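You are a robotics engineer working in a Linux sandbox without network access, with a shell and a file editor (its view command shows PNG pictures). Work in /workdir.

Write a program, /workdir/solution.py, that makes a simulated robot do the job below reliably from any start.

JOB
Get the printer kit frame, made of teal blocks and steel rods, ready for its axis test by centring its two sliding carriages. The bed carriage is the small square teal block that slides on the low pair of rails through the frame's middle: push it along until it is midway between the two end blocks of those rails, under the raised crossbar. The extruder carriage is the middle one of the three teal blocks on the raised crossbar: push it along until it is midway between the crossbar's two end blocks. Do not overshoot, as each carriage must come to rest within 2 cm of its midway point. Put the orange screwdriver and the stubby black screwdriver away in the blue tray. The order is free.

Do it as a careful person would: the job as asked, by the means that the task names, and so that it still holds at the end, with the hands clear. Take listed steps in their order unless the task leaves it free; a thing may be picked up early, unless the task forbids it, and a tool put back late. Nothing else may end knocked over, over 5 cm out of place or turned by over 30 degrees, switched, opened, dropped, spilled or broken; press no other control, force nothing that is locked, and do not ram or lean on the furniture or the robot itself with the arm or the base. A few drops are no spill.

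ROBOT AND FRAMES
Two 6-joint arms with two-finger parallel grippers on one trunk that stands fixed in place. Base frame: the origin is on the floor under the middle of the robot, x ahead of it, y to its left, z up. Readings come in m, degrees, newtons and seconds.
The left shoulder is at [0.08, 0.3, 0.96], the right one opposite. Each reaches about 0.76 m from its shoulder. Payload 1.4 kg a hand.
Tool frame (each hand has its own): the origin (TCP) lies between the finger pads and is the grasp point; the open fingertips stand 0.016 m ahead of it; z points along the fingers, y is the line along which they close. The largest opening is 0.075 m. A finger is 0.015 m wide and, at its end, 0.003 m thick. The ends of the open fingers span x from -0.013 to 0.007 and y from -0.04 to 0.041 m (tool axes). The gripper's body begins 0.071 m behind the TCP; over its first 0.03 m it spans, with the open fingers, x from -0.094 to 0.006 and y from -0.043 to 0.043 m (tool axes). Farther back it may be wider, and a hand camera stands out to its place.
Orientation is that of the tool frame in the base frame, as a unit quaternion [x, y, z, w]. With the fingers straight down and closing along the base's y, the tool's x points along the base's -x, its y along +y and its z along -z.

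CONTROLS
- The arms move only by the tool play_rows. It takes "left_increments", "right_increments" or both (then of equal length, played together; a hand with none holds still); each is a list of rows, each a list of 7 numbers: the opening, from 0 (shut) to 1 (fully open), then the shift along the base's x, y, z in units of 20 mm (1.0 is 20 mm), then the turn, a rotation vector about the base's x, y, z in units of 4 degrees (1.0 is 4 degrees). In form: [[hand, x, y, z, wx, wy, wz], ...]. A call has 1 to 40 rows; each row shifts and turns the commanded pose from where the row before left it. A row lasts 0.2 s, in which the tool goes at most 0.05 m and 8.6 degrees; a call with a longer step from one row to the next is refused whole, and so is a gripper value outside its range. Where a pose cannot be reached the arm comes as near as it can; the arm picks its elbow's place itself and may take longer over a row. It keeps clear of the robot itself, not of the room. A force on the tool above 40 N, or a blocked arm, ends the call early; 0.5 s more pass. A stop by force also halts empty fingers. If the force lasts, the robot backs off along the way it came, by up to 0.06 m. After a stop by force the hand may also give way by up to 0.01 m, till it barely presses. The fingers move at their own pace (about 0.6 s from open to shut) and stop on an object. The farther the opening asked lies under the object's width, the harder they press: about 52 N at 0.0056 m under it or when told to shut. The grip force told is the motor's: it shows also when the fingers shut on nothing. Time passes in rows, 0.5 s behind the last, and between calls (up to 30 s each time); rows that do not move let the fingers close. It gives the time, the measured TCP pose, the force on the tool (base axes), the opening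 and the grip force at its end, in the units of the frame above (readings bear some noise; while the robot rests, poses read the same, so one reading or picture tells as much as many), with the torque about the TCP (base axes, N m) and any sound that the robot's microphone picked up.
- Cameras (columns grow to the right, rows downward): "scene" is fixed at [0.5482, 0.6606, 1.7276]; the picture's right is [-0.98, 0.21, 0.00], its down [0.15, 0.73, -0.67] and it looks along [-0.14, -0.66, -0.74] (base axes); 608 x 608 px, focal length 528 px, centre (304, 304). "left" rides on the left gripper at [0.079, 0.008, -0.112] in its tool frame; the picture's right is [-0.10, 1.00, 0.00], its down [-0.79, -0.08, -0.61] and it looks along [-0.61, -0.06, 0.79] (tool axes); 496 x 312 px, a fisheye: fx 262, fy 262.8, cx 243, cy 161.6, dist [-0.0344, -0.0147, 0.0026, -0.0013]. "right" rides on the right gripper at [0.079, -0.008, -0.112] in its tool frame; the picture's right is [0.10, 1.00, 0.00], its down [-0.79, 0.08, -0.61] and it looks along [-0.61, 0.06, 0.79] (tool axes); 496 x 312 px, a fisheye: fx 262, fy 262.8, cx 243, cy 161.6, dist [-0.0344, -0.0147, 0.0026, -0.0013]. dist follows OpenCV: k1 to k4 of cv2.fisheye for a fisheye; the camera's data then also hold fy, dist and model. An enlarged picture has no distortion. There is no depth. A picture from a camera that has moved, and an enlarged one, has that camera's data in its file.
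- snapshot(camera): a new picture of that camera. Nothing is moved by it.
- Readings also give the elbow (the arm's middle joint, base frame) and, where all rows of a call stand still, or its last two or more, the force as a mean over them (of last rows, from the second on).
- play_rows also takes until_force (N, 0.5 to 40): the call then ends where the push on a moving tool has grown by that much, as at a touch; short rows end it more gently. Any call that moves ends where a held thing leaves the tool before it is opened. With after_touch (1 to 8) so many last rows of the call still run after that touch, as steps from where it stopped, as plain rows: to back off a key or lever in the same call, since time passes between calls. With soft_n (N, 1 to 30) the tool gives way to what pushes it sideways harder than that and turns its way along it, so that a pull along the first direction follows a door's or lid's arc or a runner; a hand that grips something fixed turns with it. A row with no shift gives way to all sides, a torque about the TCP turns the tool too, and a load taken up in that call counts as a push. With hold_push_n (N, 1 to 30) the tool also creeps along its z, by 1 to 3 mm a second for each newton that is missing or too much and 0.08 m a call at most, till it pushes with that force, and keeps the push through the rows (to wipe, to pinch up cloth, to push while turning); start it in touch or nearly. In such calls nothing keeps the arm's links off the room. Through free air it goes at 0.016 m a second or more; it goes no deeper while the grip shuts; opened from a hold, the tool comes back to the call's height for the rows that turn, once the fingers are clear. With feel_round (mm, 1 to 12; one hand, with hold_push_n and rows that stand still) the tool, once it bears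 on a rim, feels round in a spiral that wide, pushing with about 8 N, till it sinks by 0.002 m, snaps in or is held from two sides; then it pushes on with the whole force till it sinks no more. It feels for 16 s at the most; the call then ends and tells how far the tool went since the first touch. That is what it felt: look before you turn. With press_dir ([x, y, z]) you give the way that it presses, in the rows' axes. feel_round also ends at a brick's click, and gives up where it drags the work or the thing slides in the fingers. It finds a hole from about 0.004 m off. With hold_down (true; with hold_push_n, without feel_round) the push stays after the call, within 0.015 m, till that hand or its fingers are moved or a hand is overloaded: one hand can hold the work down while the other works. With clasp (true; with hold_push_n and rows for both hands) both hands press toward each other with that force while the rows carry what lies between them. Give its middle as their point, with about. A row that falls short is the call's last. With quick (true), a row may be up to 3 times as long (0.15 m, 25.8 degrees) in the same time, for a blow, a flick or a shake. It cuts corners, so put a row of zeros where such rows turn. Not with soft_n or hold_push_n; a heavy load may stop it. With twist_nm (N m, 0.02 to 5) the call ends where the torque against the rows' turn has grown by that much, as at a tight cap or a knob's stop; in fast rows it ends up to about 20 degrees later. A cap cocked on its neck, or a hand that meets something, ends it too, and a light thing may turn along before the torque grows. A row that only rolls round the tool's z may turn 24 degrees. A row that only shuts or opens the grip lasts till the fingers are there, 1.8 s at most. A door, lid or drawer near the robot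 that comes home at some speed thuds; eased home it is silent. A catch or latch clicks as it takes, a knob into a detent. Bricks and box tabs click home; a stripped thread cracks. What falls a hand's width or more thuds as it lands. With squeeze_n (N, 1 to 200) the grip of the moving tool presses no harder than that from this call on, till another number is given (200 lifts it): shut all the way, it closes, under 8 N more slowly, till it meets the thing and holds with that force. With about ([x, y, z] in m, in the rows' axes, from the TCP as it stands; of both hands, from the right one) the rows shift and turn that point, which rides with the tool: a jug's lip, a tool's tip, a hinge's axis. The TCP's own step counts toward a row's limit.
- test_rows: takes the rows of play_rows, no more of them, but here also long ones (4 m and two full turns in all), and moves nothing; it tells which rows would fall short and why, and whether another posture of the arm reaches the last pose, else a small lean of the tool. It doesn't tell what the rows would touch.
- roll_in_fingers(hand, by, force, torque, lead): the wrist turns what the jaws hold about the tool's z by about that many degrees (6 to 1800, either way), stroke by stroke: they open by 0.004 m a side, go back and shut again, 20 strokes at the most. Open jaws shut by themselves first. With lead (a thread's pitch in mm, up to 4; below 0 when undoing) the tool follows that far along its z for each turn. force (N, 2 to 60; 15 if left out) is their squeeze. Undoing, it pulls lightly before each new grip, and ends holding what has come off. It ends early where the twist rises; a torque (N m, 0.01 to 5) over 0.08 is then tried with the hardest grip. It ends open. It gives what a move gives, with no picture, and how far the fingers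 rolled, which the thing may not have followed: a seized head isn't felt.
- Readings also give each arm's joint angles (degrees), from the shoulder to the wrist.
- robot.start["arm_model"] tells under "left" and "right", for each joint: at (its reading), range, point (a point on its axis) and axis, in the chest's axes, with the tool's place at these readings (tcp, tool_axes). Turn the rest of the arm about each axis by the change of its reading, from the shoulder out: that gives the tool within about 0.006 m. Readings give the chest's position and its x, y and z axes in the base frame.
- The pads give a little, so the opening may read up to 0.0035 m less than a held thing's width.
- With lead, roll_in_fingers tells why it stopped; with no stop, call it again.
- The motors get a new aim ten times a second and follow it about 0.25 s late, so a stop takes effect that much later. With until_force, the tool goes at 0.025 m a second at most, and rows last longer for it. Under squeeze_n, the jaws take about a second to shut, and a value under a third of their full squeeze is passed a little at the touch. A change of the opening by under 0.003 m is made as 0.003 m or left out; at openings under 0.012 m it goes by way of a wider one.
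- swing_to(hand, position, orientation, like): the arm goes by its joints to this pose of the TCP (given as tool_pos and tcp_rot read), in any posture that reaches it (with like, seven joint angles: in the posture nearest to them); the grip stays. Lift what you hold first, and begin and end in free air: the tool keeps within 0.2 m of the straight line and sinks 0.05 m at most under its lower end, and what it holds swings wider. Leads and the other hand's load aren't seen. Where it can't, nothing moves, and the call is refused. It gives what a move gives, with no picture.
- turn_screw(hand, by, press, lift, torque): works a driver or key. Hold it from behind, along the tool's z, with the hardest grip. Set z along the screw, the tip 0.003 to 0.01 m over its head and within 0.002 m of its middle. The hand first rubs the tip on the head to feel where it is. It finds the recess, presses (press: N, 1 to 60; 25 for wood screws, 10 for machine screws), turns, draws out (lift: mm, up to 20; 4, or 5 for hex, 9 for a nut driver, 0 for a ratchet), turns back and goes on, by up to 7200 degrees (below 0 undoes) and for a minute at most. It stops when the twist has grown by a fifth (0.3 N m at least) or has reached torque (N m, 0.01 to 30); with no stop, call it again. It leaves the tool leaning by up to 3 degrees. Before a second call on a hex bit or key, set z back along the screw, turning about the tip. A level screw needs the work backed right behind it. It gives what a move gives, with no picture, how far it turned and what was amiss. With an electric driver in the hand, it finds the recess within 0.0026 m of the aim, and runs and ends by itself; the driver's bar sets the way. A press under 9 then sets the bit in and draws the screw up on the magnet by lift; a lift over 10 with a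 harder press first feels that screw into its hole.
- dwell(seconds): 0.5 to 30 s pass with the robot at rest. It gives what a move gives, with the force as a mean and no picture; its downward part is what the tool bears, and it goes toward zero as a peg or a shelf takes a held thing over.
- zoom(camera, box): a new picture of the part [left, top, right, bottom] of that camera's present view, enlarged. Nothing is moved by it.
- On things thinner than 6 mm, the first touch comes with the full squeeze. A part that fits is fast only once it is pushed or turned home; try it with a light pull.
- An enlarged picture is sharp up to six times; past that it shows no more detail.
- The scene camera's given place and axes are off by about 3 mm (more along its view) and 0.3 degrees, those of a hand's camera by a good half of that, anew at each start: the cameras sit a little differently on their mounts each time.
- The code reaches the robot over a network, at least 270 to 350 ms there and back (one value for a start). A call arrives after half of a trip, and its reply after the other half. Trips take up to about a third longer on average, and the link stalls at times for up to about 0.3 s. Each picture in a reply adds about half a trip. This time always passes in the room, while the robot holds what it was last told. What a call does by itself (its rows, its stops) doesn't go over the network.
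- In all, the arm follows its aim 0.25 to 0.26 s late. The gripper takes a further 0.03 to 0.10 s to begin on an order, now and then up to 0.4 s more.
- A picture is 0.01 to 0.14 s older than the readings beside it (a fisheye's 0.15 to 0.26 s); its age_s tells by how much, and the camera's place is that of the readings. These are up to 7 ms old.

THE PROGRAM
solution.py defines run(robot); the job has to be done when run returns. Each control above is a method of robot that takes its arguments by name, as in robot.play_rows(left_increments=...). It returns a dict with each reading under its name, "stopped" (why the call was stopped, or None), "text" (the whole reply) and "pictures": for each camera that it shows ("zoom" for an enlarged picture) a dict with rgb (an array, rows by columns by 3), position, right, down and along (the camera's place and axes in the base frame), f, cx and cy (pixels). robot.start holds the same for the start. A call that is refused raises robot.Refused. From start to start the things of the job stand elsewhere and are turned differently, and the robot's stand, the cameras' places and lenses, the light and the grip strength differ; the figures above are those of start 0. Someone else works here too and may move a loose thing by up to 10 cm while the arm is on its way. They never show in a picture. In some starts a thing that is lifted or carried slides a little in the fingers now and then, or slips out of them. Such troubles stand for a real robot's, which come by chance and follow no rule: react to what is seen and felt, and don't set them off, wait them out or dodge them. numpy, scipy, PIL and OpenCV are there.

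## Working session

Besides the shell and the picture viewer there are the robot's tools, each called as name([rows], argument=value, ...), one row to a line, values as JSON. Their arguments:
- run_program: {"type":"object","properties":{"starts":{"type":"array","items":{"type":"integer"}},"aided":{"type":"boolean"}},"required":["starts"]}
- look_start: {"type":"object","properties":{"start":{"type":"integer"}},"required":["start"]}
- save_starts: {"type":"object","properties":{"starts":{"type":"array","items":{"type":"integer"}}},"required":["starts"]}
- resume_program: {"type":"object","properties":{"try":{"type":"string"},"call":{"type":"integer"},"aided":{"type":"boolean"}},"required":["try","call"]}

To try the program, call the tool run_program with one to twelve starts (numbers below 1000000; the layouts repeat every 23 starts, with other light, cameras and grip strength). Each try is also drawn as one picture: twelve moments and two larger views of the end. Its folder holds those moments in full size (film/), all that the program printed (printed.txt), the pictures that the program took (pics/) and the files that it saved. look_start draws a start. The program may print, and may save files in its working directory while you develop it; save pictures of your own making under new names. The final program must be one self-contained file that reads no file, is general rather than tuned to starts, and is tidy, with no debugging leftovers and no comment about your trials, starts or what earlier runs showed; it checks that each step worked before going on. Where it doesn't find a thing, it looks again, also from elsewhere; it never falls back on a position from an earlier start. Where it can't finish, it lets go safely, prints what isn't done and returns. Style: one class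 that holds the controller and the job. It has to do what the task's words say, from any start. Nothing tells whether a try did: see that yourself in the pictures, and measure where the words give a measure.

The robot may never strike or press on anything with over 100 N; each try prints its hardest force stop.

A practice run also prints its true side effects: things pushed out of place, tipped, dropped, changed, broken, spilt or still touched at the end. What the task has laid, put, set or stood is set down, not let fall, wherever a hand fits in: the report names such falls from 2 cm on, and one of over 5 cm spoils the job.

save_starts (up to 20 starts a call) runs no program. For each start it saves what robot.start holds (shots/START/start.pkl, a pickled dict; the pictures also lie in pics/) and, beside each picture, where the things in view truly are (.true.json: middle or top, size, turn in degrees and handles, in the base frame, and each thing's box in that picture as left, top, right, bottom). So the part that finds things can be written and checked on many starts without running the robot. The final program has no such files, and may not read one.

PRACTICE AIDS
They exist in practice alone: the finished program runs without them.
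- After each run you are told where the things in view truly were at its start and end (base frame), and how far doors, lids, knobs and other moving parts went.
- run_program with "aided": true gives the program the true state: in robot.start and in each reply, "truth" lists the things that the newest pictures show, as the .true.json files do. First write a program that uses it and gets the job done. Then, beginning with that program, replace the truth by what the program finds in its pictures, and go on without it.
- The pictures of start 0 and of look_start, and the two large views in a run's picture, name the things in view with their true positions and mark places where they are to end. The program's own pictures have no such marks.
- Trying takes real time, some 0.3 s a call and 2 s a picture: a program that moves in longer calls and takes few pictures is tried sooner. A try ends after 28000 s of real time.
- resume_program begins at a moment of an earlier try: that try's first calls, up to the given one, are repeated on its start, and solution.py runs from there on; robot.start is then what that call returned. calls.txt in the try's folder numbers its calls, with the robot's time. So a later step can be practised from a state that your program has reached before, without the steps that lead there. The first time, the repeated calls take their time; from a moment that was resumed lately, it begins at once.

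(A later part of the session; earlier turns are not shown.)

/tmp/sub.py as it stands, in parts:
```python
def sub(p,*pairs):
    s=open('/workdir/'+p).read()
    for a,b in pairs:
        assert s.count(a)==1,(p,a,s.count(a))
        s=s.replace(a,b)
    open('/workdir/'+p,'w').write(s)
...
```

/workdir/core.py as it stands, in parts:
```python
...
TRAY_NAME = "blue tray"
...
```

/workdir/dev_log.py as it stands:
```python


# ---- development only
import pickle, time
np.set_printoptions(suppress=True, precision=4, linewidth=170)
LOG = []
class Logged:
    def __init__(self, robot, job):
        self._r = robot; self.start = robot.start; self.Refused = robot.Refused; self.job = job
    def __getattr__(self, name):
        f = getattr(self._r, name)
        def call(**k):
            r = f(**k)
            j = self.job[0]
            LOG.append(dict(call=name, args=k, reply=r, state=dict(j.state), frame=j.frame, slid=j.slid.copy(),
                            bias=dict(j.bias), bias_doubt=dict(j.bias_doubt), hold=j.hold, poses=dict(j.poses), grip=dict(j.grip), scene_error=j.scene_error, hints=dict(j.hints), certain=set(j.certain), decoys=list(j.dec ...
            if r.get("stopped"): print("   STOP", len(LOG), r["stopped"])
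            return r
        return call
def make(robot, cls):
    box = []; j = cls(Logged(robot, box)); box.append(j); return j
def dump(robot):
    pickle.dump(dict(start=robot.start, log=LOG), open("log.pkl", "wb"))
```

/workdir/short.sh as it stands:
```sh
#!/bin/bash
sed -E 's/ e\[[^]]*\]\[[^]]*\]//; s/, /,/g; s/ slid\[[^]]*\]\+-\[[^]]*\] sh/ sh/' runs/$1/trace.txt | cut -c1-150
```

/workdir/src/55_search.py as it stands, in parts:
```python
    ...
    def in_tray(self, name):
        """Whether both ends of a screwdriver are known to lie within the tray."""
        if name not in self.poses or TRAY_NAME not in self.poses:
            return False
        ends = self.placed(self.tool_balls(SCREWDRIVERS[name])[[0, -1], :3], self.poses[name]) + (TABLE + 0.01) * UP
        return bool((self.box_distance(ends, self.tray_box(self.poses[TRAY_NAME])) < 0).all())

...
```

```bash
cd /workdir && export OMP_NUM_THREADS=1 && python3 - <<'E'
import sys; sys.path.insert(0,'/tmp')
from sub import *
sub('src/55_search.py',("        if name not in self.poses or TRAY_NAME not in self.poses:\n","        if name == TRAY_NAME or name not in self.poses or TRAY_NAME not in self.poses:\n"))
E
./build.sh dev_log.py dev_trace.py; for s in 70 42; do echo == $s; ./short.sh 014_start$s | sed -n '/PUT_AWAY/,/Traceback/p'; done
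```

```text
== 70
 46 PUT_AWAY orange screwdriver t 98
 46 SEARCH blue tray t 98
 48 tray s [270,80] [239,111,141] 0.95 [0,0,1]
 48 SEARCH orange screwdriver t 98
 50 tool s orange [350,60] 0.14 [466,-20,36] 0.04
 51 tool s orange [550,240] 0.14 [690,217,81] 0.08
 52 tool s orange [410,-180] 0.14 [494,-130,334] 0.06
 53 tool s orange [310,280] 0.14 [165,416,7] 0.04
 54 tool s orange [590,-280] 0.14 [698,-240,53] 0.15
 55 tool s orange [250,-160] 0.14 [382,-72,154] -0.16
 56 tool s orange [350,-400] 0.14 None 0.0
 57 travel r [511,-284,876] t 114
 58 sight r 125/201 d2.5[-5,-1,-1] sd[1,1,1] sh[-5,-1,-1] tw[-0.6,-0.8,2.2]
 58 tool r orange [570,-240] 0.14 [426,-104,121] 0.33
 59 travel r [61,-562,943] t 121
 60 travel l [566,352,874] t 128
 61 sight l 75/107 d0.8[-1,2,4] sd[3,3,2] sh[-1,7,-2] tw[0.3,1.0,0.2]
 61 tool l orange [590,360] 0.14 [713,222,334] -0.05
 62 travel l [66,559,948] t 136
 63 travel r [401,-109,875] t 143
 64 sight r 87/129 d0.4[0,0,2] sd[1,1,1] sh[-7,-1,-2] tw[-0.3,-0.8,2.2]
 64 tool r orange [470,-120] 0.14 [413,-90,314] 0.84
 64 GRASP orange screwdriver right [-0.16  0.31 -0.94] -1.0 [-1,-4,13] 8 0.48 [ 0.16 -0.31  0.94] stopover None cpu 1.8
 65 grip r 0.48 36 0.2
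 66 travel r [399,-112,817] t 153
 67 sight r 97/141 d0.2[-2,1,-3] sd[1,1,1] sh[-6,-1,-2] tw[-0.6,0.3,2.1]
 67 tool r orange [413,-90] 0.02 None 0.0
 67 tool r orange [413,-90] 0.14 [464,-102,282] 0.35
 67 SEARCH orange screwdriver t 153
 68 travel r [59,-561,944] t 163
 70 tool s orange [413,-90] 0.02 [426,-114,356] -0.07
 70 tool s orange [410,-100] 0.14 [531,-135,153] 0.04
 71 tool s orange [413,-90] 0.02 [430,-105,341] -0.07
 71 tool s orange [350,-20] 0.14 [493,-95,134] 0.15
 72 tool s orange [413,-90] 0.02 [410,-95,254] -0.09
 72 tool s orange [350,-240] 0.14 [466,-107,334] 0.04
 73 tool s orange [413,-90] 0.02 None 0.0
 73 tool s orange [590,-40] 0.14 [608,-73,143] 0.43
 74 travel r [391,-150,860] t 175
 75 sight r 99/164 d0.7[0,0,0] sd[1,1,2] sh[-9,-1,-2] tw[0.2,-1.0,2.5]
 75 tool r orange [413,-90] 0.02 None 0.0
 75 tool r orange [430,-80] 0.14 [476,-100,315] 0.68
 75 UNFINISHED it kept being found elsewhere
 75 GRASP orange screwdriver right [ 0.16  0.4  -0.9 ] -1.0 [-5,-5,12] 8 0.48 [-0.16 -0.4   0.9 ] stopover None cpu 0.9
 76 grip r 0.48 36 0.0
 77 travel r [441,-110,813] t 183
 78 sight r 96/153 d0.4[0,-1,-2] sd[2,1,1] sh[-6,-2,-3] tw[-0.6,-0.1,2.7]
 78 tool r orange [476,-100] 0.02 [476,-99,315] 0.9
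 79   glide r [4,0,4] off [1,1,0] z 815 F [-4,-1,1] 
 80 sight r 96/160 d0.2[0,1,0] sd[2,1,1] sh[-6,0,-3] tw[-0.6,-0.1,2.4]
 80 tool r orange [476,-99] 0.02 [476,-100,316] 0.91
 81   glide r [11,3,-29] off [-2,-1,0] z 786 F [-6,-3,2] 
 82   glide r [2,1,0] off [2,0,1] z 787 F [-2,-1,1] 
 83 sight r 73/141 d0.2[0,0,-1] sd[2,1,1] sh[-6,-1,-4] tw[-0.5,-0.2,2.5]
 83 tool r orange [476,-100] 0.02 [475,-99,316] 0.89
 84   glide r [8,5,-21] off [-2,-2,-2] z 764 F [-4,-2,1] 
 85   glide r [2,2,2] off [3,1,0] z 766 F [-6,-3,2] 
 86   touch r [-1,0,-7] z 759 F [-5,-3,6] 2.8 
 87 grip r 0.27 20 0.4
 88   touch r [0,0,0] z 756 F [-4,-2,7] 1.8 
 89 grip r 0.0 16 54.2
 90   glide r [-22,-9,42] off [-3,-1,-16] z 782 F [0,0,-3] 
 91   glide r [3,1,16] off [-3,0,-3] z 796 F [1,-1,-3] 
 91 CARRY [212,107,779]
 92   sweep r 36 zmax 869 open 16 t 212
 92   carried cpu 1.8
 93 sight r 5/14 d0.1[0,0,0] sd[3,3,3] sh[-7,1,-4] tw[-0.5,-0.2,2.4]
 93 tray r [239,111] [236,119,141] 0.66 [0,0,0]
 93 tray r [239,111] [236,119,141] 0.66 [0,0,0]
 93 Traceback (most recent call last):
    note("PUT_AWAY",name,"t",round(self.state["clock"])); return super().put_away(name)
                                                                    ~~~~~~~~~~~~~~~~^^^^^^
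  File "solution.py",line 1521,in put_away
    self.move(name)
    ~~~~~~~~~^^^^^^
  File "solution.py",line 1506,in move
    self.lay(stopover or self.reach_tray())
                         ~~~~~~~~~~~~~~~^^
  File "solution.py",line 1462,in reach_tray
    steps = steps + 1 if self.sight(side,TRAY_NAME) else 0
                         ~~~~~~~~~~^^^^^^^^^^^^^^^^^
  File "solution.py",line 1051,in sight
    missing = [name for name in names if self.spot(view,name,self.hints[name])[1] <= SURE]
                                         ~~~~~~~~~^^^^^^^^^^^^^^^^^^^^^^^^^^^^^^
  File "solution.py",line 953,in spot
    pose,fitness,fit = max(finds,key=lambda found: found[1] + self.credit(name,found[0]))
                         ~~~^^^^^^^^^^^^^^^^^^^^^^^^^^^^^^^^^^^^^^^^^^^^^^^^^^^^^^^^^^^^^^^^^
  File "solution.py",line 953,in <lambda>
    pose,fitness,fit = max(finds,key=lambda found: found[1] + self.credit(name,found[0]))
                                                                 ~~~~~~~~~~~^^^^^^^^^^^^^^^^
  File "solution.py",line 939,in credit
    return SURE - LIKELY + 0.15 * self.in_tray(name)
                                  ~~~~~~~~~~~~^^^^^^
  File "solution.py",line 969,in in_tray
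    ends = self.placed(self.tool_balls(SCREWDRIVERS[name])[[0,-1],:3],self.poses[name]) + (TABLE + 0.01) * UP
                                       ~~~~~~~~~~~~^^^^^^
KeyError: 'blue tray'

 93 END 211.6 {'blue tray': [239,111,141]} [0,3]
== 42
 47 PUT_AWAY orange screwdriver t 96
 47 SEARCH blue tray t 96
 49 tray s [270,280] [230,300,147] 0.68 [0,0,1]
 49 SEARCH orange screwdriver t 96
 51 tool s orange [490,-100] 0.14 [419,-19,315] 0.82
 51 GRASP orange screwdriver left [ 0.16  0.1  -0.98] -1.0 [-5,-1,10] 8 0.48 [0. 0. 1.] stopover None cpu 1.6
 52 grip l 0.48 36 0.0
 53 travel l [420,-19,821] t 112
 54 sight l 67/118 d0.4[-1,0,-1] sd[2,1,2] sh[4,10,-7] tw[0.9,2.9,-1.4]
 54 tool l orange [419,-19] 0.02 [422,-24,314] 0.62
 54 tool l orange [419,-19] 0.14 [422,-23,314] 0.62
 55   glide l [0,-2,-1] off [-2,0,-5] z 813 F [2,-1,0] 
 56   glide l [2,0,5] off [-3,1,-4] z 814 F [-1,2,-1] 
 57 sight l 62/113 d0.1[-1,0,-1] sd[1,1,2] sh[3,10,-8] tw[1.0,3.0,-1.3]
 57 tool l orange [422,-24] 0.02 [418,-21,314] 0.65
 57 tool l orange [422,-24] 0.14 [418,-21,314] 0.65
 58   glide l [-1,2,-27] off [2,-2,5] z 791 F [4,-3,1] 
 59   glide l [-2,2,-5] off [0,1,0] z 786 F [-5,6,1] 
 60 sight l 74/119 d1.5[-1,1,0] sd[2,1,1] sh[2,11,-8] tw[1.0,1.9,-0.4]
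 60 tool l orange [418,-21] 0.02 [416,-19,314] 0.73
 61   glide l [-1,0,-23] off [-2,0,2] z 765 F [-3,4,2] 
 62   glide l [2,0,-2] off [-1,0,1] z 764 F [-5,5,1] 
 63   touch l [2,-2,-9] z 754 F [2,-2,6] 3.0 
 64 grip l 0.27 20 0.0
 65   touch l [0,0,0] z 754 F [-3,5,6] 1.8 
 66 grip l 0.0 15 56.5
 67   glide l [2,4,46] off [-5,6,-28] z 772 F [1,-1,-3] 
 68   glide l [5,-6,28] off [1,0,1] z 801 F [0,0,-3] 
 68 CARRY [209,287,776]
 69   sweep l 40 zmax 866 open 15 t 143
 69   carried cpu 1.7
 70 sight l 54/62 d0.4[4,3,0] sd[2,2,3] sh[7,8,-4] tw[0.0,1.9,-0.7]
 70 tray l [230,300] [234,301,146] 0.61 [-1,0,2]
 70 tray l [230,300] [234,301,146] 0.61 [-1,0,2]
 70 Traceback (most recent call last):
    note("PUT_AWAY",name,"t",round(self.state["clock"])); return super().put_away(name)
                                                                    ~~~~~~~~~~~~~~~~^^^^^^
  File "solution.py",line 1521,in put_away
    self.move(name)
    ~~~~~~~~~^^^^^^
  File "solution.py",line 1506,in move
    self.lay(stopover or self.reach_tray())
                         ~~~~~~~~~~~~~~~^^
  File "solution.py",line 1462,in reach_tray
    steps = steps + 1 if self.sight(side,TRAY_NAME) else 0
                         ~~~~~~~~~~^^^^^^^^^^^^^^^^^
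  File "solution.py",line 1051,in sight
    missing = [name for name in names if self.spot(view,name,self.hints[name])[1] <= SURE]
                                         ~~~~~~~~~^^^^^^^^^^^^^^^^^^^^^^^^^^^^^^
  File "solution.py",line 953,in spot
    pose,fitness,fit = max(finds,key=lambda found: found[1] + self.credit(name,found[0]))
                         ~~~^^^^^^^^^^^^^^^^^^^^^^^^^^^^^^^^^^^^^^^^^^^^^^^^^^^^^^^^^^^^^^^^^
  File "solution.py",line 953,in <lambda>
    pose,fitness,fit = max(finds,key=lambda found: found[1] + self.credit(name,found[0]))
                                                                 ~~~~~~~~~~~^^^^^^^^^^^^^^^^
  File "solution.py",line 939,in credit
    return SURE - LIKELY + 0.15 * self.in_tray(name)
                                  ~~~~~~~~~~~~^^^^^^
  File "solution.py",line 969,in in_tray
    ends = self.placed(self.tool_balls(SCREWDRIVERS[name])[[0,-1],:3],self.poses[name]) + (TABLE + 0.01) * UP
                                       ~~~~~~~~~~~~^^^^^^
KeyError: 'blue tray'

 70 END 142.7 {'blue tray': [230,300,147]} [0,3]
```

run_program(starts=[69,70,73,74,42])

```text
start 69: the program ran to its end; ended at 367 s after 171 calls; force stops 0; side effects: none; picture: runs/015_start69/film.png
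truly, at the start (base frame, m): black stubby screwdriver middle [0.544, -0.148, 0.753], turned -45.0 degrees; finished parts tray middle [0.26, 0.175, 0.754], turned -148.0 degrees; orange screwdriver middle [0.438, -0.042, 0.748], turned -45.0 degrees; bed carriage middle [0.667, 0.118, 0.824], slid to -0.075 (shut -0.125, open 0.12); extruder carriage middle [0.775, 0.147, 1.031], slid to 0.1 (shut -0.085, open 0.115); teal hex driver middle [0.356, 0.366, 0.747], turned -122.0 degrees; spare nut bag middle [0.335, 0.332, 0.749], turned -45.0 degrees; steel nut bag middle [0.466, 0.25, 0.752], turned -45.0 degrees; inner tension screw middle [0.527, 0.232, 0.821], turned to 0.0 degrees (shut 0.0, open 1080.0); outer tension screw middle [0.539, 0.245, 0.821], turned to 0.0 degrees (shut 0.0, open 1080.0); inner tension plunger middle [0.532, 0.227, 0.821], slid to 0.0 (shut 0.0, open 0.002); outer tension plunger middle [0.544, 0.24, 0.821], slid to 0.0 (shut 0.0, open 0.002); orange pulley bag middle [0.377, 0.403, 0.751], turned -44.0 degrees; short black screw middle [0.377, 0.181, 0.744], turned 123.0 degrees; long screw bag middle [0.48, 0.407, 0.75], turned -45.0 degrees; filament offcut middle [0.569, 0.35, 0.741], turned -45.0 degrees
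truly, at the end (base frame, m): black stubby screwdriver middle [0.254, 0.196, 0.757], turned 62.0 degrees; finished parts tray middle [0.26, 0.176, 0.754], turned -148.0 degrees; orange screwdriver middle [0.27, 0.164, 0.752], turned -124.0 degrees; bed carriage middle [0.723, 0.067, 0.824], slid to 0.0007 (shut -0.125, open 0.12); extruder carriage middle [0.715, 0.086, 1.03], slid to 0.0146 (shut -0.085, open 0.115); white tool tray middle [0.359, 0.649, 0.767], turned -52.0 degrees; orange pulley bag middle [0.377, 0.403, 0.751], turned -44.0 degrees; spare nut bag middle [0.335, 0.332, 0.749], turned -45.0 degrees; teal hex driver middle [0.356, 0.366, 0.747], turned -122.0 degrees
truly, parts that move: bed carriage slides from -125 (shut) to 120 (open) mm: -75 at the start, -75 to 0.7 on the way, 0.7 at the end; extruder carriage slides from -85 (shut) to 115 (open) mm: 100 at the start, 14.6 to 100 on the way, 14.6 at the end; inner tension screw turns from 0 (shut) to 1080 (open) degrees: 0 at the start, 0 to 0 on the way, 0 at the end; outer tension screw turns from 0 (shut) to 1080 (open) degrees: 0 at the start, 0 to 0 on the way, 0 at the end; inner tension plunger slides from 0 (shut) to 2 (open) mm: 0 at the start, 0 to 0 on the way, 0 at the end; outer tension plunger slides from 0 (shut) to 2 (open) mm: 0 at the start, 0 to 0 on the way, 0 at the end; guide book cover turns from 0 (shut) to 175 (open) degrees: -0 at the start, -0 to -0 on the way, -0 at the end; tape lock slides from 0 (shut) to 7 (open) mm: 0 at the start, 0 to 0 on the way, 0 at the end
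Both carriages are centred and both screwdrivers lie in the blue tray.

start 70: the program ran to its end; ended at 316 s after 150 calls; force stops 0; side effects: none; picture: runs/015_start70/film.png
truly, at the start (base frame, m): black stubby screwdriver middle [0.544, -0.218, 0.753], turned -45.0 degrees; finished parts tray middle [0.244, 0.108, 0.754], turned 141.0 degrees; orange screwdriver middle [0.438, -0.113, 0.748], turned -45.0 degrees; bed carriage middle [0.667, 0.047, 0.824], slid to -0.075 (shut -0.125, open 0.12); extruder carriage middle [0.775, 0.076, 1.031], slid to 0.1 (shut -0.085, open 0.115); teal hex driver middle [0.356, 0.295, 0.747], turned -122.0 degrees; orange pulley bag middle [0.377, 0.333, 0.751], turned -44.0 degrees; spare nut bag middle [0.335, 0.261, 0.749], turned -45.0 degrees; long screw bag middle [0.48, 0.337, 0.75], turned -45.0 degrees; steel nut bag middle [0.466, 0.18, 0.752], turned -45.0 degrees; inner tension screw middle [0.527, 0.161, 0.821], turned to 0.0 degrees (shut 0.0, open 1080.0); print spatula middle [0.34, 0.463, 0.776], turned -155.0 degrees; inner tension plunger middle [0.532, 0.156, 0.821], slid to 0.0 (shut 0.0, open 0.002); long black screw middle [0.553, 0.363, 0.743], turned -46.0 degrees; motor screw bag middle [0.54, 0.423, 0.75], turned -45.0 degrees; filament offcut middle [0.569, 0.279, 0.741], turned -45.0 degrees
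truly, at the end (base frame, m): black stubby screwdriver middle [0.262, 0.096, 0.757], turned 16.0 degrees; finished parts tray middle [0.244, 0.105, 0.754], turned 141.0 degrees; orange screwdriver middle [0.25, 0.13, 0.752], turned -6.0 degrees; bed carriage middle [0.723, -0.004, 0.824], slid to 0.0004 (shut -0.125, open 0.12); extruder carriage middle [0.713, 0.014, 1.03], slid to 0.0128 (shut -0.085, open 0.115); guide book cover middle [0.346, 0.555, 0.767], turned to -0.0 degrees (shut 0.0, open 175.0); white tool tray middle [0.359, 0.579, 0.767], turned -52.0 degrees; print spatula middle [0.34, 0.463, 0.776], turned -155.0 degrees; teal screwdriver middle [0.406, 0.534, 0.781], turned -168.0 degrees; orange pulley bag middle [0.377, 0.333, 0.751], turned -44.0 degrees; spare nut bag middle [0.335, 0.261, 0.749], turned -45.0 degrees
truly, parts that move: bed carriage slides from -125 (shut) to 120 (open) mm: -75 at the start, -75 to 0.4 on the way, 0.4 at the end; extruder carriage slides from -85 (shut) to 115 (open) mm: 100 at the start, 12.8 to 100 on the way, 12.8 at the end; inner tension screw turns from 0 (shut) to 1080 (open) degrees: 0 at the start, 0 to 0 on the way, 0 at the end; inner tension plunger slides from 0 (shut) to 2 (open) mm: 0 at the start, 0 to 0 on the way, 0 at the end; guide book cover turns from 0 (shut) to 175 (open) degrees: -0 at the start, -0 to -0 on the way, -0 at the end; tape lock slides from 0 (shut) to 7 (open) mm: 0 at the start, 0 to 0 on the way, 0 at the end; pliers handle turns from 0 (shut) to 24 (open) degrees: -0 at the start, -0 to -0 on the way, -0 at the end; outer tension plunger slides from 0 (shut) to 2 (open) mm: 0 at the start, 0 to 0 on the way, 0 at the end
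Both carriages are centred and both screwdrivers lie in the blue tray.

start 73: the program ran to its end; ended at 275 s after 146 calls; force stops 0; side effects: none; picture: runs/015_start73/film.png
truly, at the start (base frame, m): black stubby screwdriver middle [0.544, -0.218, 0.753], turned -45.0 degrees; finished parts tray middle [0.264, 0.15, 0.754], turned 0.0 degrees; orange screwdriver middle [0.438, -0.113, 0.748], turned -45.0 degrees; bed carriage middle [0.667, 0.047, 0.824], slid to -0.075 (shut -0.125, open 0.12); extruder carriage middle [0.775, 0.076, 1.031], slid to 0.1 (shut -0.085, open 0.115); teal hex driver middle [0.356, 0.295, 0.747], turned -122.0 degrees; orange pulley bag middle [0.377, 0.333, 0.751], turned -44.0 degrees; spare nut bag middle [0.335, 0.261, 0.749], turned -45.0 degrees; long screw bag middle [0.48, 0.337, 0.75], turned -45.0 degrees; steel nut bag middle [0.466, 0.18, 0.752], turned -45.0 degrees; inner tension screw middle [0.527, 0.161, 0.821], turned to 0.0 degrees (shut 0.0, open 1080.0); print spatula middle [0.34, 0.463, 0.776], turned -155.0 degrees; inner tension plunger middle [0.532, 0.156, 0.821], slid to 0.0 (shut 0.0, open 0.002); long black screw middle [0.553, 0.363, 0.743], turned -46.0 degrees; motor screw bag middle [0.54, 0.423, 0.75], turned -45.0 degrees; filament offcut middle [0.569, 0.279, 0.741], turned -45.0 degrees
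truly, at the end (base frame, m): black stubby screwdriver middle [0.291, 0.151, 0.757], turned 57.0 degrees; finished parts tray middle [0.264, 0.15, 0.754], turned 0.0 degrees; orange screwdriver middle [0.264, 0.16, 0.752], turned 44.0 degrees; bed carriage middle [0.723, -0.004, 0.824], slid to 0.0007 (shut -0.125, open 0.12); extruder carriage middle [0.714, 0.015, 1.03], slid to 0.0137 (shut -0.085, open 0.115); guide book cover middle [0.346, 0.555, 0.767], turned to -0.0 degrees (shut 0.0, open 175.0); white tool tray middle [0.359, 0.579, 0.767], turned -52.0 degrees; print spatula middle [0.34, 0.463, 0.776], turned -155.0 degrees; teal screwdriver middle [0.406, 0.534, 0.781], turned -168.0 degrees; orange pulley bag middle [0.377, 0.333, 0.751], turned -44.0 degrees
truly, parts that move: bed carriage slides from -125 (shut) to 120 (open) mm: -75 at the start, -75 to 0.7 on the way, 0.7 at the end; extruder carriage slides from -85 (shut) to 115 (open) mm: 100 at the start, 13.7 to 100 on the way, 13.7 at the end; inner tension screw turns from 0 (shut) to 1080 (open) degrees: 0 at the start, 0 to 0 on the way, 0 at the end; inner tension plunger slides from 0 (shut) to 2 (open) mm: 0 at the start, 0 to 0 on the way, 0 at the end; guide book cover turns from 0 (shut) to 175 (open) degrees: -0 at the start, -0 to -0 on the way, -0 at the end; tape lock slides from 0 (shut) to 7 (open) mm: 0 at the start, 0 to 0 on the way, 0 at the end; pliers handle turns from 0 (shut) to 24 (open) degrees: -0 at the start, -0 to -0 on the way, -0 at the end; outer tension plunger slides from 0 (shut) to 2 (open) mm: 0 at the start, 0 to 0 on the way, 0 at the end
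Both carriages are centred and both screwdrivers lie in the blue tray.

start 74: the program ran to its end; ended at 352 s after 163 calls; force stops 0; side effects: none; picture: runs/015_start74/film.png
truly, at the start (base frame, m): black stubby screwdriver middle [0.544, -0.148, 0.753], turned -45.0 degrees; finished parts tray middle [0.256, 0.163, 0.754], turned -20.0 degrees; orange screwdriver middle [0.438, -0.042, 0.748], turned -45.0 degrees; bed carriage middle [0.667, 0.118, 0.824], slid to -0.075 (shut -0.125, open 0.12); extruder carriage middle [0.775, 0.147, 1.031], slid to 0.1 (shut -0.085, open 0.115); teal hex driver middle [0.356, 0.366, 0.747], turned -122.0 degrees; spare nut bag middle [0.335, 0.332, 0.749], turned -45.0 degrees; steel nut bag middle [0.466, 0.25, 0.752], turned -45.0 degrees; inner tension screw middle [0.527, 0.232, 0.821], turned to 0.0 degrees (shut 0.0, open 1080.0); outer tension screw middle [0.539, 0.245, 0.821], turned to 0.0 degrees (shut 0.0, open 1080.0); inner tension plunger middle [0.532, 0.227, 0.821], slid to 0.0 (shut 0.0, open 0.002); orange pulley bag middle [0.377, 0.403, 0.751], turned -44.0 degrees; outer tension plunger middle [0.544, 0.24, 0.821], slid to 0.0 (shut 0.0, open 0.002); short black screw middle [0.377, 0.181, 0.744], turned 123.0 degrees; long screw bag middle [0.48, 0.407, 0.75], turned -45.0 degrees; filament offcut middle [0.569, 0.35, 0.741], turned -45.0 degrees
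truly, at the end (base frame, m): black stubby screwdriver middle [0.229, 0.174, 0.758], turned 91.0 degrees; finished parts tray middle [0.256, 0.163, 0.754], turned -20.0 degrees; orange screwdriver middle [0.26, 0.162, 0.752], turned -67.0 degrees; bed carriage middle [0.721, 0.069, 0.824], slid to -0.0028 (shut -0.125, open 0.12); extruder carriage middle [0.714, 0.086, 1.03], slid to 0.0142 (shut -0.085, open 0.115); guide book cover middle [0.346, 0.625, 0.767], turned to -0.0 degrees (shut 0.0, open 175.0); white tool tray middle [0.359, 0.649, 0.767], turned -52.0 degrees; orange pulley bag middle [0.377, 0.403, 0.751], turned -44.0 degrees; spare nut bag middle [0.335, 0.332, 0.749], turned -45.0 degrees
truly, parts that move: bed carriage slides from -125 (shut) to 120 (open) mm: -75 at the start, -75 to -2.8 on the way, -2.8 at the end; extruder carriage slides from -85 (shut) to 115 (open) mm: 100 at the start, 14.2 to 100 on the way, 14.2 at the end; inner tension screw turns from 0 (shut) to 1080 (open) degrees: 0 at the start, 0 to 0 on the way, 0 at the end; outer tension screw turns from 0 (shut) to 1080 (open) degrees: 0 at the start, 0 to 0 on the way, 0 at the end; inner tension plunger slides from 0 (shut) to 2 (open) mm: 0 at the start, 0 to 0 on the way, 0 at the end; outer tension plunger slides from 0 (shut) to 2 (open) mm: 0 at the start, 0 to 0 on the way, 0 at the end; guide book cover turns from 0 (shut) to 175 (open) degrees: -0 at the start, -0 to -0 on the way, -0 at the end; pliers handle turns from 0 (shut) to 24 (open) degrees: -0 at the start, -0 to -0 on the way, -0 at the end
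Both carriages are centred and both screwdrivers lie in the blue tray.

start 42: the program ran to its end; ended at 251 s after 132 calls; force stops 0; side effects: small driver was dropped, not set down; orange screwdriver was let fall 6 cm into its place; picture: runs/015_start42/film.png
truly, at the start (base frame, m): black stubby screwdriver middle [0.544, -0.148, 0.753], turned -45.0 degrees; finished parts tray middle [0.229, 0.291, 0.754], turned -33.0 degrees; orange screwdriver middle [0.438, -0.042, 0.748], turned -45.0 degrees; bed carriage middle [0.667, 0.118, 0.824], slid to -0.075 (shut -0.125, open 0.12); extruder carriage middle [0.775, 0.147, 1.031], slid to 0.1 (shut -0.085, open 0.115); teal hex driver middle [0.356, 0.366, 0.747], turned -122.0 degrees; spare nut bag middle [0.335, 0.332, 0.749], turned -45.0 degrees; steel nut bag middle [0.466, 0.25, 0.752], turned -45.0 degrees; inner tension screw middle [0.527, 0.232, 0.821], turned to 0.0 degrees (shut 0.0, open 1080.0); outer tension screw middle [0.539, 0.245, 0.821], turned to 0.0 degrees (shut 0.0, open 1080.0); inner tension plunger middle [0.532, 0.227, 0.821], slid to 0.0 (shut 0.0, open 0.002); outer tension plunger middle [0.544, 0.24, 0.821], slid to 0.0 (shut 0.0, open 0.002); orange pulley bag middle [0.377, 0.403, 0.751], turned -44.0 degrees; short black screw middle [0.377, 0.181, 0.744], turned 123.0 degrees; long screw bag middle [0.48, 0.407, 0.75], turned -45.0 degrees; filament offcut middle [0.569, 0.35, 0.741], turned -45.0 degrees
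truly, at the end (base frame, m): black stubby screwdriver middle [0.239, 0.325, 0.757], turned 12.0 degrees; finished parts tray middle [0.23, 0.296, 0.754], turned -32.0 degrees; orange screwdriver middle [0.249, 0.291, 0.752], turned 19.0 degrees; bed carriage middle [0.723, 0.068, 0.824], slid to -0.0004 (shut -0.125, open 0.12); extruder carriage middle [0.715, 0.087, 1.03], slid to 0.0156 (shut -0.085, open 0.115); plate cleaner spray trigger middle [0.205, 0.785, 0.92], turned to -0.0 degrees (shut 0.0, open 20.0); plate cleaner spray middle [0.223, 0.81, 0.852], turned 55.0 degrees; guide book cover middle [0.346, 0.625, 0.767], turned to -0.0 degrees (shut 0.0, open 175.0); assembly guide book middle [0.346, 0.625, 0.755], turned -52.0 degrees; print spatula middle [0.34, 0.534, 0.776], turned -155.0 degrees; long screw tray middle [0.117, 0.838, 0.75], turned -41.0 degrees; white tool tray middle [0.359, 0.649, 0.767], turned -52.0 degrees; sponge middle [-0.035, 0.834, 0.756]; orange pulley bag middle [0.377, 0.403, 0.751], turned -44.0 degrees; spare nut bag middle [0.335, 0.332, 0.749], turned -45.0 degrees; felt glue dauber middle [0.074, 0.909, 0.774], turned -45.0 degrees
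truly, parts that move: bed carriage slides from -125 (shut) to 120 (open) mm: -75 at the start, -75 to -0.4 on the way, -0.4 at the end; extruder carriage slides from -85 (shut) to 115 (open) mm: 100 at the start, 15.6 to 100 on the way, 15.6 at the end; inner tension screw turns from 0 (shut) to 1080 (open) degrees: 0 at the start, 0 to 0 on the way, 0 at the end; outer tension screw turns from 0 (shut) to 1080 (open) degrees: 0 at the start, 0 to 0 on the way, 0 at the end; inner tension plunger slides from 0 (shut) to 2 (open) mm: 0 at the start, 0 to 0 on the way, 0 at the end; outer tension plunger slides from 0 (shut) to 2 (open) mm: 0 at the start, 0 to 0 on the way, 0 at the end; guide book cover turns from 0 (shut) to 175 (open) degrees: -0 at the start, -0 to -0 on the way, -0 at the end; pliers handle turns from 0 (shut) to 24 (open) degrees: -0 at the start, -0 to -0 on the way, -0 at the end
Both carriages are centred and both screwdrivers lie in the blue tray.
```

```bash
cd /workdir; ./short.sh 015_start42 | sed -n '/CARRY/,$p'
```

```text
 66 CARRY [209,287,776]
 67   sweep l 40 zmax 866 open 15 t 141
 67   carried cpu 1.7
 68 sight l 53/61 d0.2[4,2,1] sd[3,2,3] sh[6,8,-3] tw[0.1,2.0,-0.7]
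 68 tray l [230,300] [234,300,146] 0.6 [-1,0,2]
 68 tray l [230,300] [234,300,146] 0.6 [-1,0,2]
 69   glide l [-3,-3,-11] off [3,3,11] z 830 F [1,0,0] 
 70   glide l [-3,-3,-11] off [3,3,11] z 830 F [2,0,-1] 
 71 sight l 56/61 d0.1[0,1,0] sd[2,2,2] sh[5,9,-1] tw[-0.1,2.1,-0.6]
 71 tray l [234,300] [234,301,146] 0.6 [0,0,0]
 71 tray l [234,300] [234,301,146] 0.6 [0,0,0]
 71 LAY [215,290,14] [213,289,776] [-0.11  0.08 -0.99] tray [234,301,146]
 72   glide l [-3,-3,-22] off [3,3,22] z 830 F [2,1,-1] 
 73   glide l [-3,-3,-22] off [3,3,21] z 829 F [1,0,1] 
 74   glide l [-3,-3,-48] off [3,3,48] z 829 F [1,0,0] 
 75   glide l [-3,-3,-48] off [3,3,48] z 829 F [2,0,0] 
 76   touch l [0,0,0] z 829 F [1,0,0] 1.0 
 77 grip l 0.32 24 0.1
 78   glide l [0,0,0] off [0,0,0] z 829 F [1,0,0] 
 79 sight l 54/61 d0.1[0,1,0] sd[2,2,2] sh[5,10,-1] tw[-0.2,2.0,-0.7]
 79 tray l [234,301] [234,302,146] 0.58 [0,0,0]
 79 tray l [234,301] [234,302,146] 0.58 [0,0,0]
 79 tool l orange [215,291] 0.02 [227,288,16] 0.78
 79 PUT_AWAY stubby black screwdriver t 153
 79 SEARCH blue tray t 153
 80 travel l [76,565,948] t 159
 82 tray s [234,302] [230,300,147] 0.7 [0,0,1]
 82 SEARCH stubby black screwdriver t 159
 84 tool s dark [490,-100] 0.14 [533,-135,313] 0.66
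 85 tool s dark [330,80] 0.14 [456,18,154] 0.44
 86 tool s dark [270,-140] 0.14 [377,-74,284] 0.41
 87 tool s dark [270,300] 0.14 [218,273,24] 0.48
 88 travel r [524,-220,881] t 176
 89 sight r 110/135 d2.0[1,-1,-2] sd[1,1,1] sh[1,-1,-2] tw[1.6,-1.3,0.0]
 89 tool r dark [590,-180] 0.14 [533,-135,314] 0.77
 89 GRASP stubby black screwdriver right [-0.16  0.49 -0.86] -1.0 [44,-3,6] 2 0.33 [0. 0. 1.] stopover None cpu 0.9
 90 grip r 0.33 24 0.0
 91 travel r [563,-166,822] t 185
 92 sight r 102/120 d0.3[0,2,-1] sd[1,1,1] sh[1,0,-2] tw[-1.5,-0.6,-0.3]
 92 tool r dark [533,-135] 0.02 [533,-134,313] 0.87
 93   glide r [-2,-5,-2] off [0,1,-6] z 813 F [4,1,0] 
 94   glide r [0,-1,6] off [-2,0,-8] z 811 F [8,0,-2] 
 95 sight r 97/114 d0.1[1,0,-1] sd[1,1,1] sh[2,1,-3] tw[-1.4,-0.6,-0.4]
 95 tool r dark [533,-134] 0.02 [534,-134,311] 0.82
 96   glide r [1,-1,-24] off [4,1,11] z 798 F [4,0,1] 
 97   glide r [-4,-1,-11] off [1,0,6] z 793 F [1,0,1] 
 98 sight r 82/104 d0.1[1,0,0] sd[1,1,1] sh[3,1,-2] tw[-1.5,-0.6,-0.4]
 98 tool r dark [534,-134] 0.02 [535,-134,313] 0.67
 99   glide r [-1,0,-29] off [-4,-1,-5] z 758 F [-5,0,2] 
100   glide r [4,1,5] off [1,-1,-2] z 762 F [-8,0,1] 
101   touch r [0,1,-4] z 758 F [-6,-1,5] 2.9 
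102 grip r 0.11 9 0.0
103   touch r [0,0,0] z 754 F [-7,-1,6] 1.8 
104 grip r 0.0 4 56.4
105   glide r [-4,0,47] off [-4,-1,-24] z 776 F [0,0,-2] 
106   glide r [4,1,24] off [-2,-2,-4] z 797 F [-3,0,-2] 
106 CARRY [261,312,763]
107   sweep r 57 zmax 873 open 4 t 215
107   carried cpu 3.0
108 sight r 13/15 d0.5[1,-2,-1] sd[5,3,3] sh[-3,5,0] tw[-1.7,0.7,0.2]
108 tray r [230,300] [235,297,58] 0.65 [0,0,1]
108 tray r [230,300] [235,297,58] 0.65 [0,0,1]
108 CARRY [266,316,774]
109   sweep r 19 zmax 824 open 4 t 219
109   carried cpu 0.9
110 sight r 0/0 d0.0[0,0,0] sd[6,4,4] sh[-3,4,1] tw[-1.5,-0.5,-0.5]
110 tray r [235,297] [239,303,57] 0.74 [1,1,3]
110 LAY [227,322,10] [270,322,774] [-0.1   0.75 -0.65] tray [239,303,57]
111   glide r [4,6,-9] off [3,7,29] z 835 F [0,1,2] 
112   glide r [-3,-7,-29] off [0,1,-3] z 803 F [-3,-5,2] 
113   glide r [0,-1,-24] off [0,2,5] z 784 F [2,4,0] 
114   glide r [0,-2,-5] off [-1,5,5] z 784 F [4,7,2] 
115   touch r [-1,1,-1] z 783 F [-2,-3,4] 2.5 
116 grip r 0.17 12 0.9
117   glide r [-1,0,44] off [-4,-12,-40] z 785 F [3,2,-2] 
118 sight r 0/0 d0.0[0,0,0] sd[6,4,3] sh[-2,5,3] tw[-1.7,-0.7,-0.6]
118 tray r [239,303] [239,307,241] 0.42 [0,0,-1]
118 tray r [239,303] [226,338,147] 0.42 [0,1,1]
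118 tool r dark [227,322] 0.02 [222,333,24] 0.43
118 tool r dark [227,322] 0.14 [227,296,20] 0.44
118 SEARCH blue tray t 230
120 travel r [58,-564,958] t 243
122 tray s [239,303] [231,304,148] 0.71 [0,0,1]
123 gauge s 0 True [0,3] -> [0,3] 141/155 d0.0[0,1,0] sd[2,2,2] slid[0,3]+-[1.2,2.0]
124 gauge s 1 True [0,3] -> [0,3] 214/241 d0.0[0,0,0] sd[2,2,1] slid[0,3]+-[1.2,1.2]
124 PUT_AWAY orange screwdriver t 243
124 SEARCH blue tray t 243
126 tray s [231,304] [231,304,148] 0.68 [0,0,1]
126 SEARCH orange screwdriver t 243
128 tool s orange [224,290] 0.02 [222,289,19] 0.66
128 tool s orange [270,280] 0.14 [222,289,19] 0.66
128 PUT_AWAY stubby black screwdriver t 243
128 SEARCH blue tray t 243
130 tray s [231,304] [231,305,148] 0.68 [0,0,1]
130 SEARCH stubby black screwdriver t 243
132 tool s dark [219,297] 0.02 [226,321,24] 0.45
132 tool s dark [270,300] 0.14 [221,331,12] 0.6
132 END 243.2 {'blue tray': [231,305,148],'orange screwdriver': [222,289,19],'stubby black screwdriver': [226,321,24]} [0,3]
```

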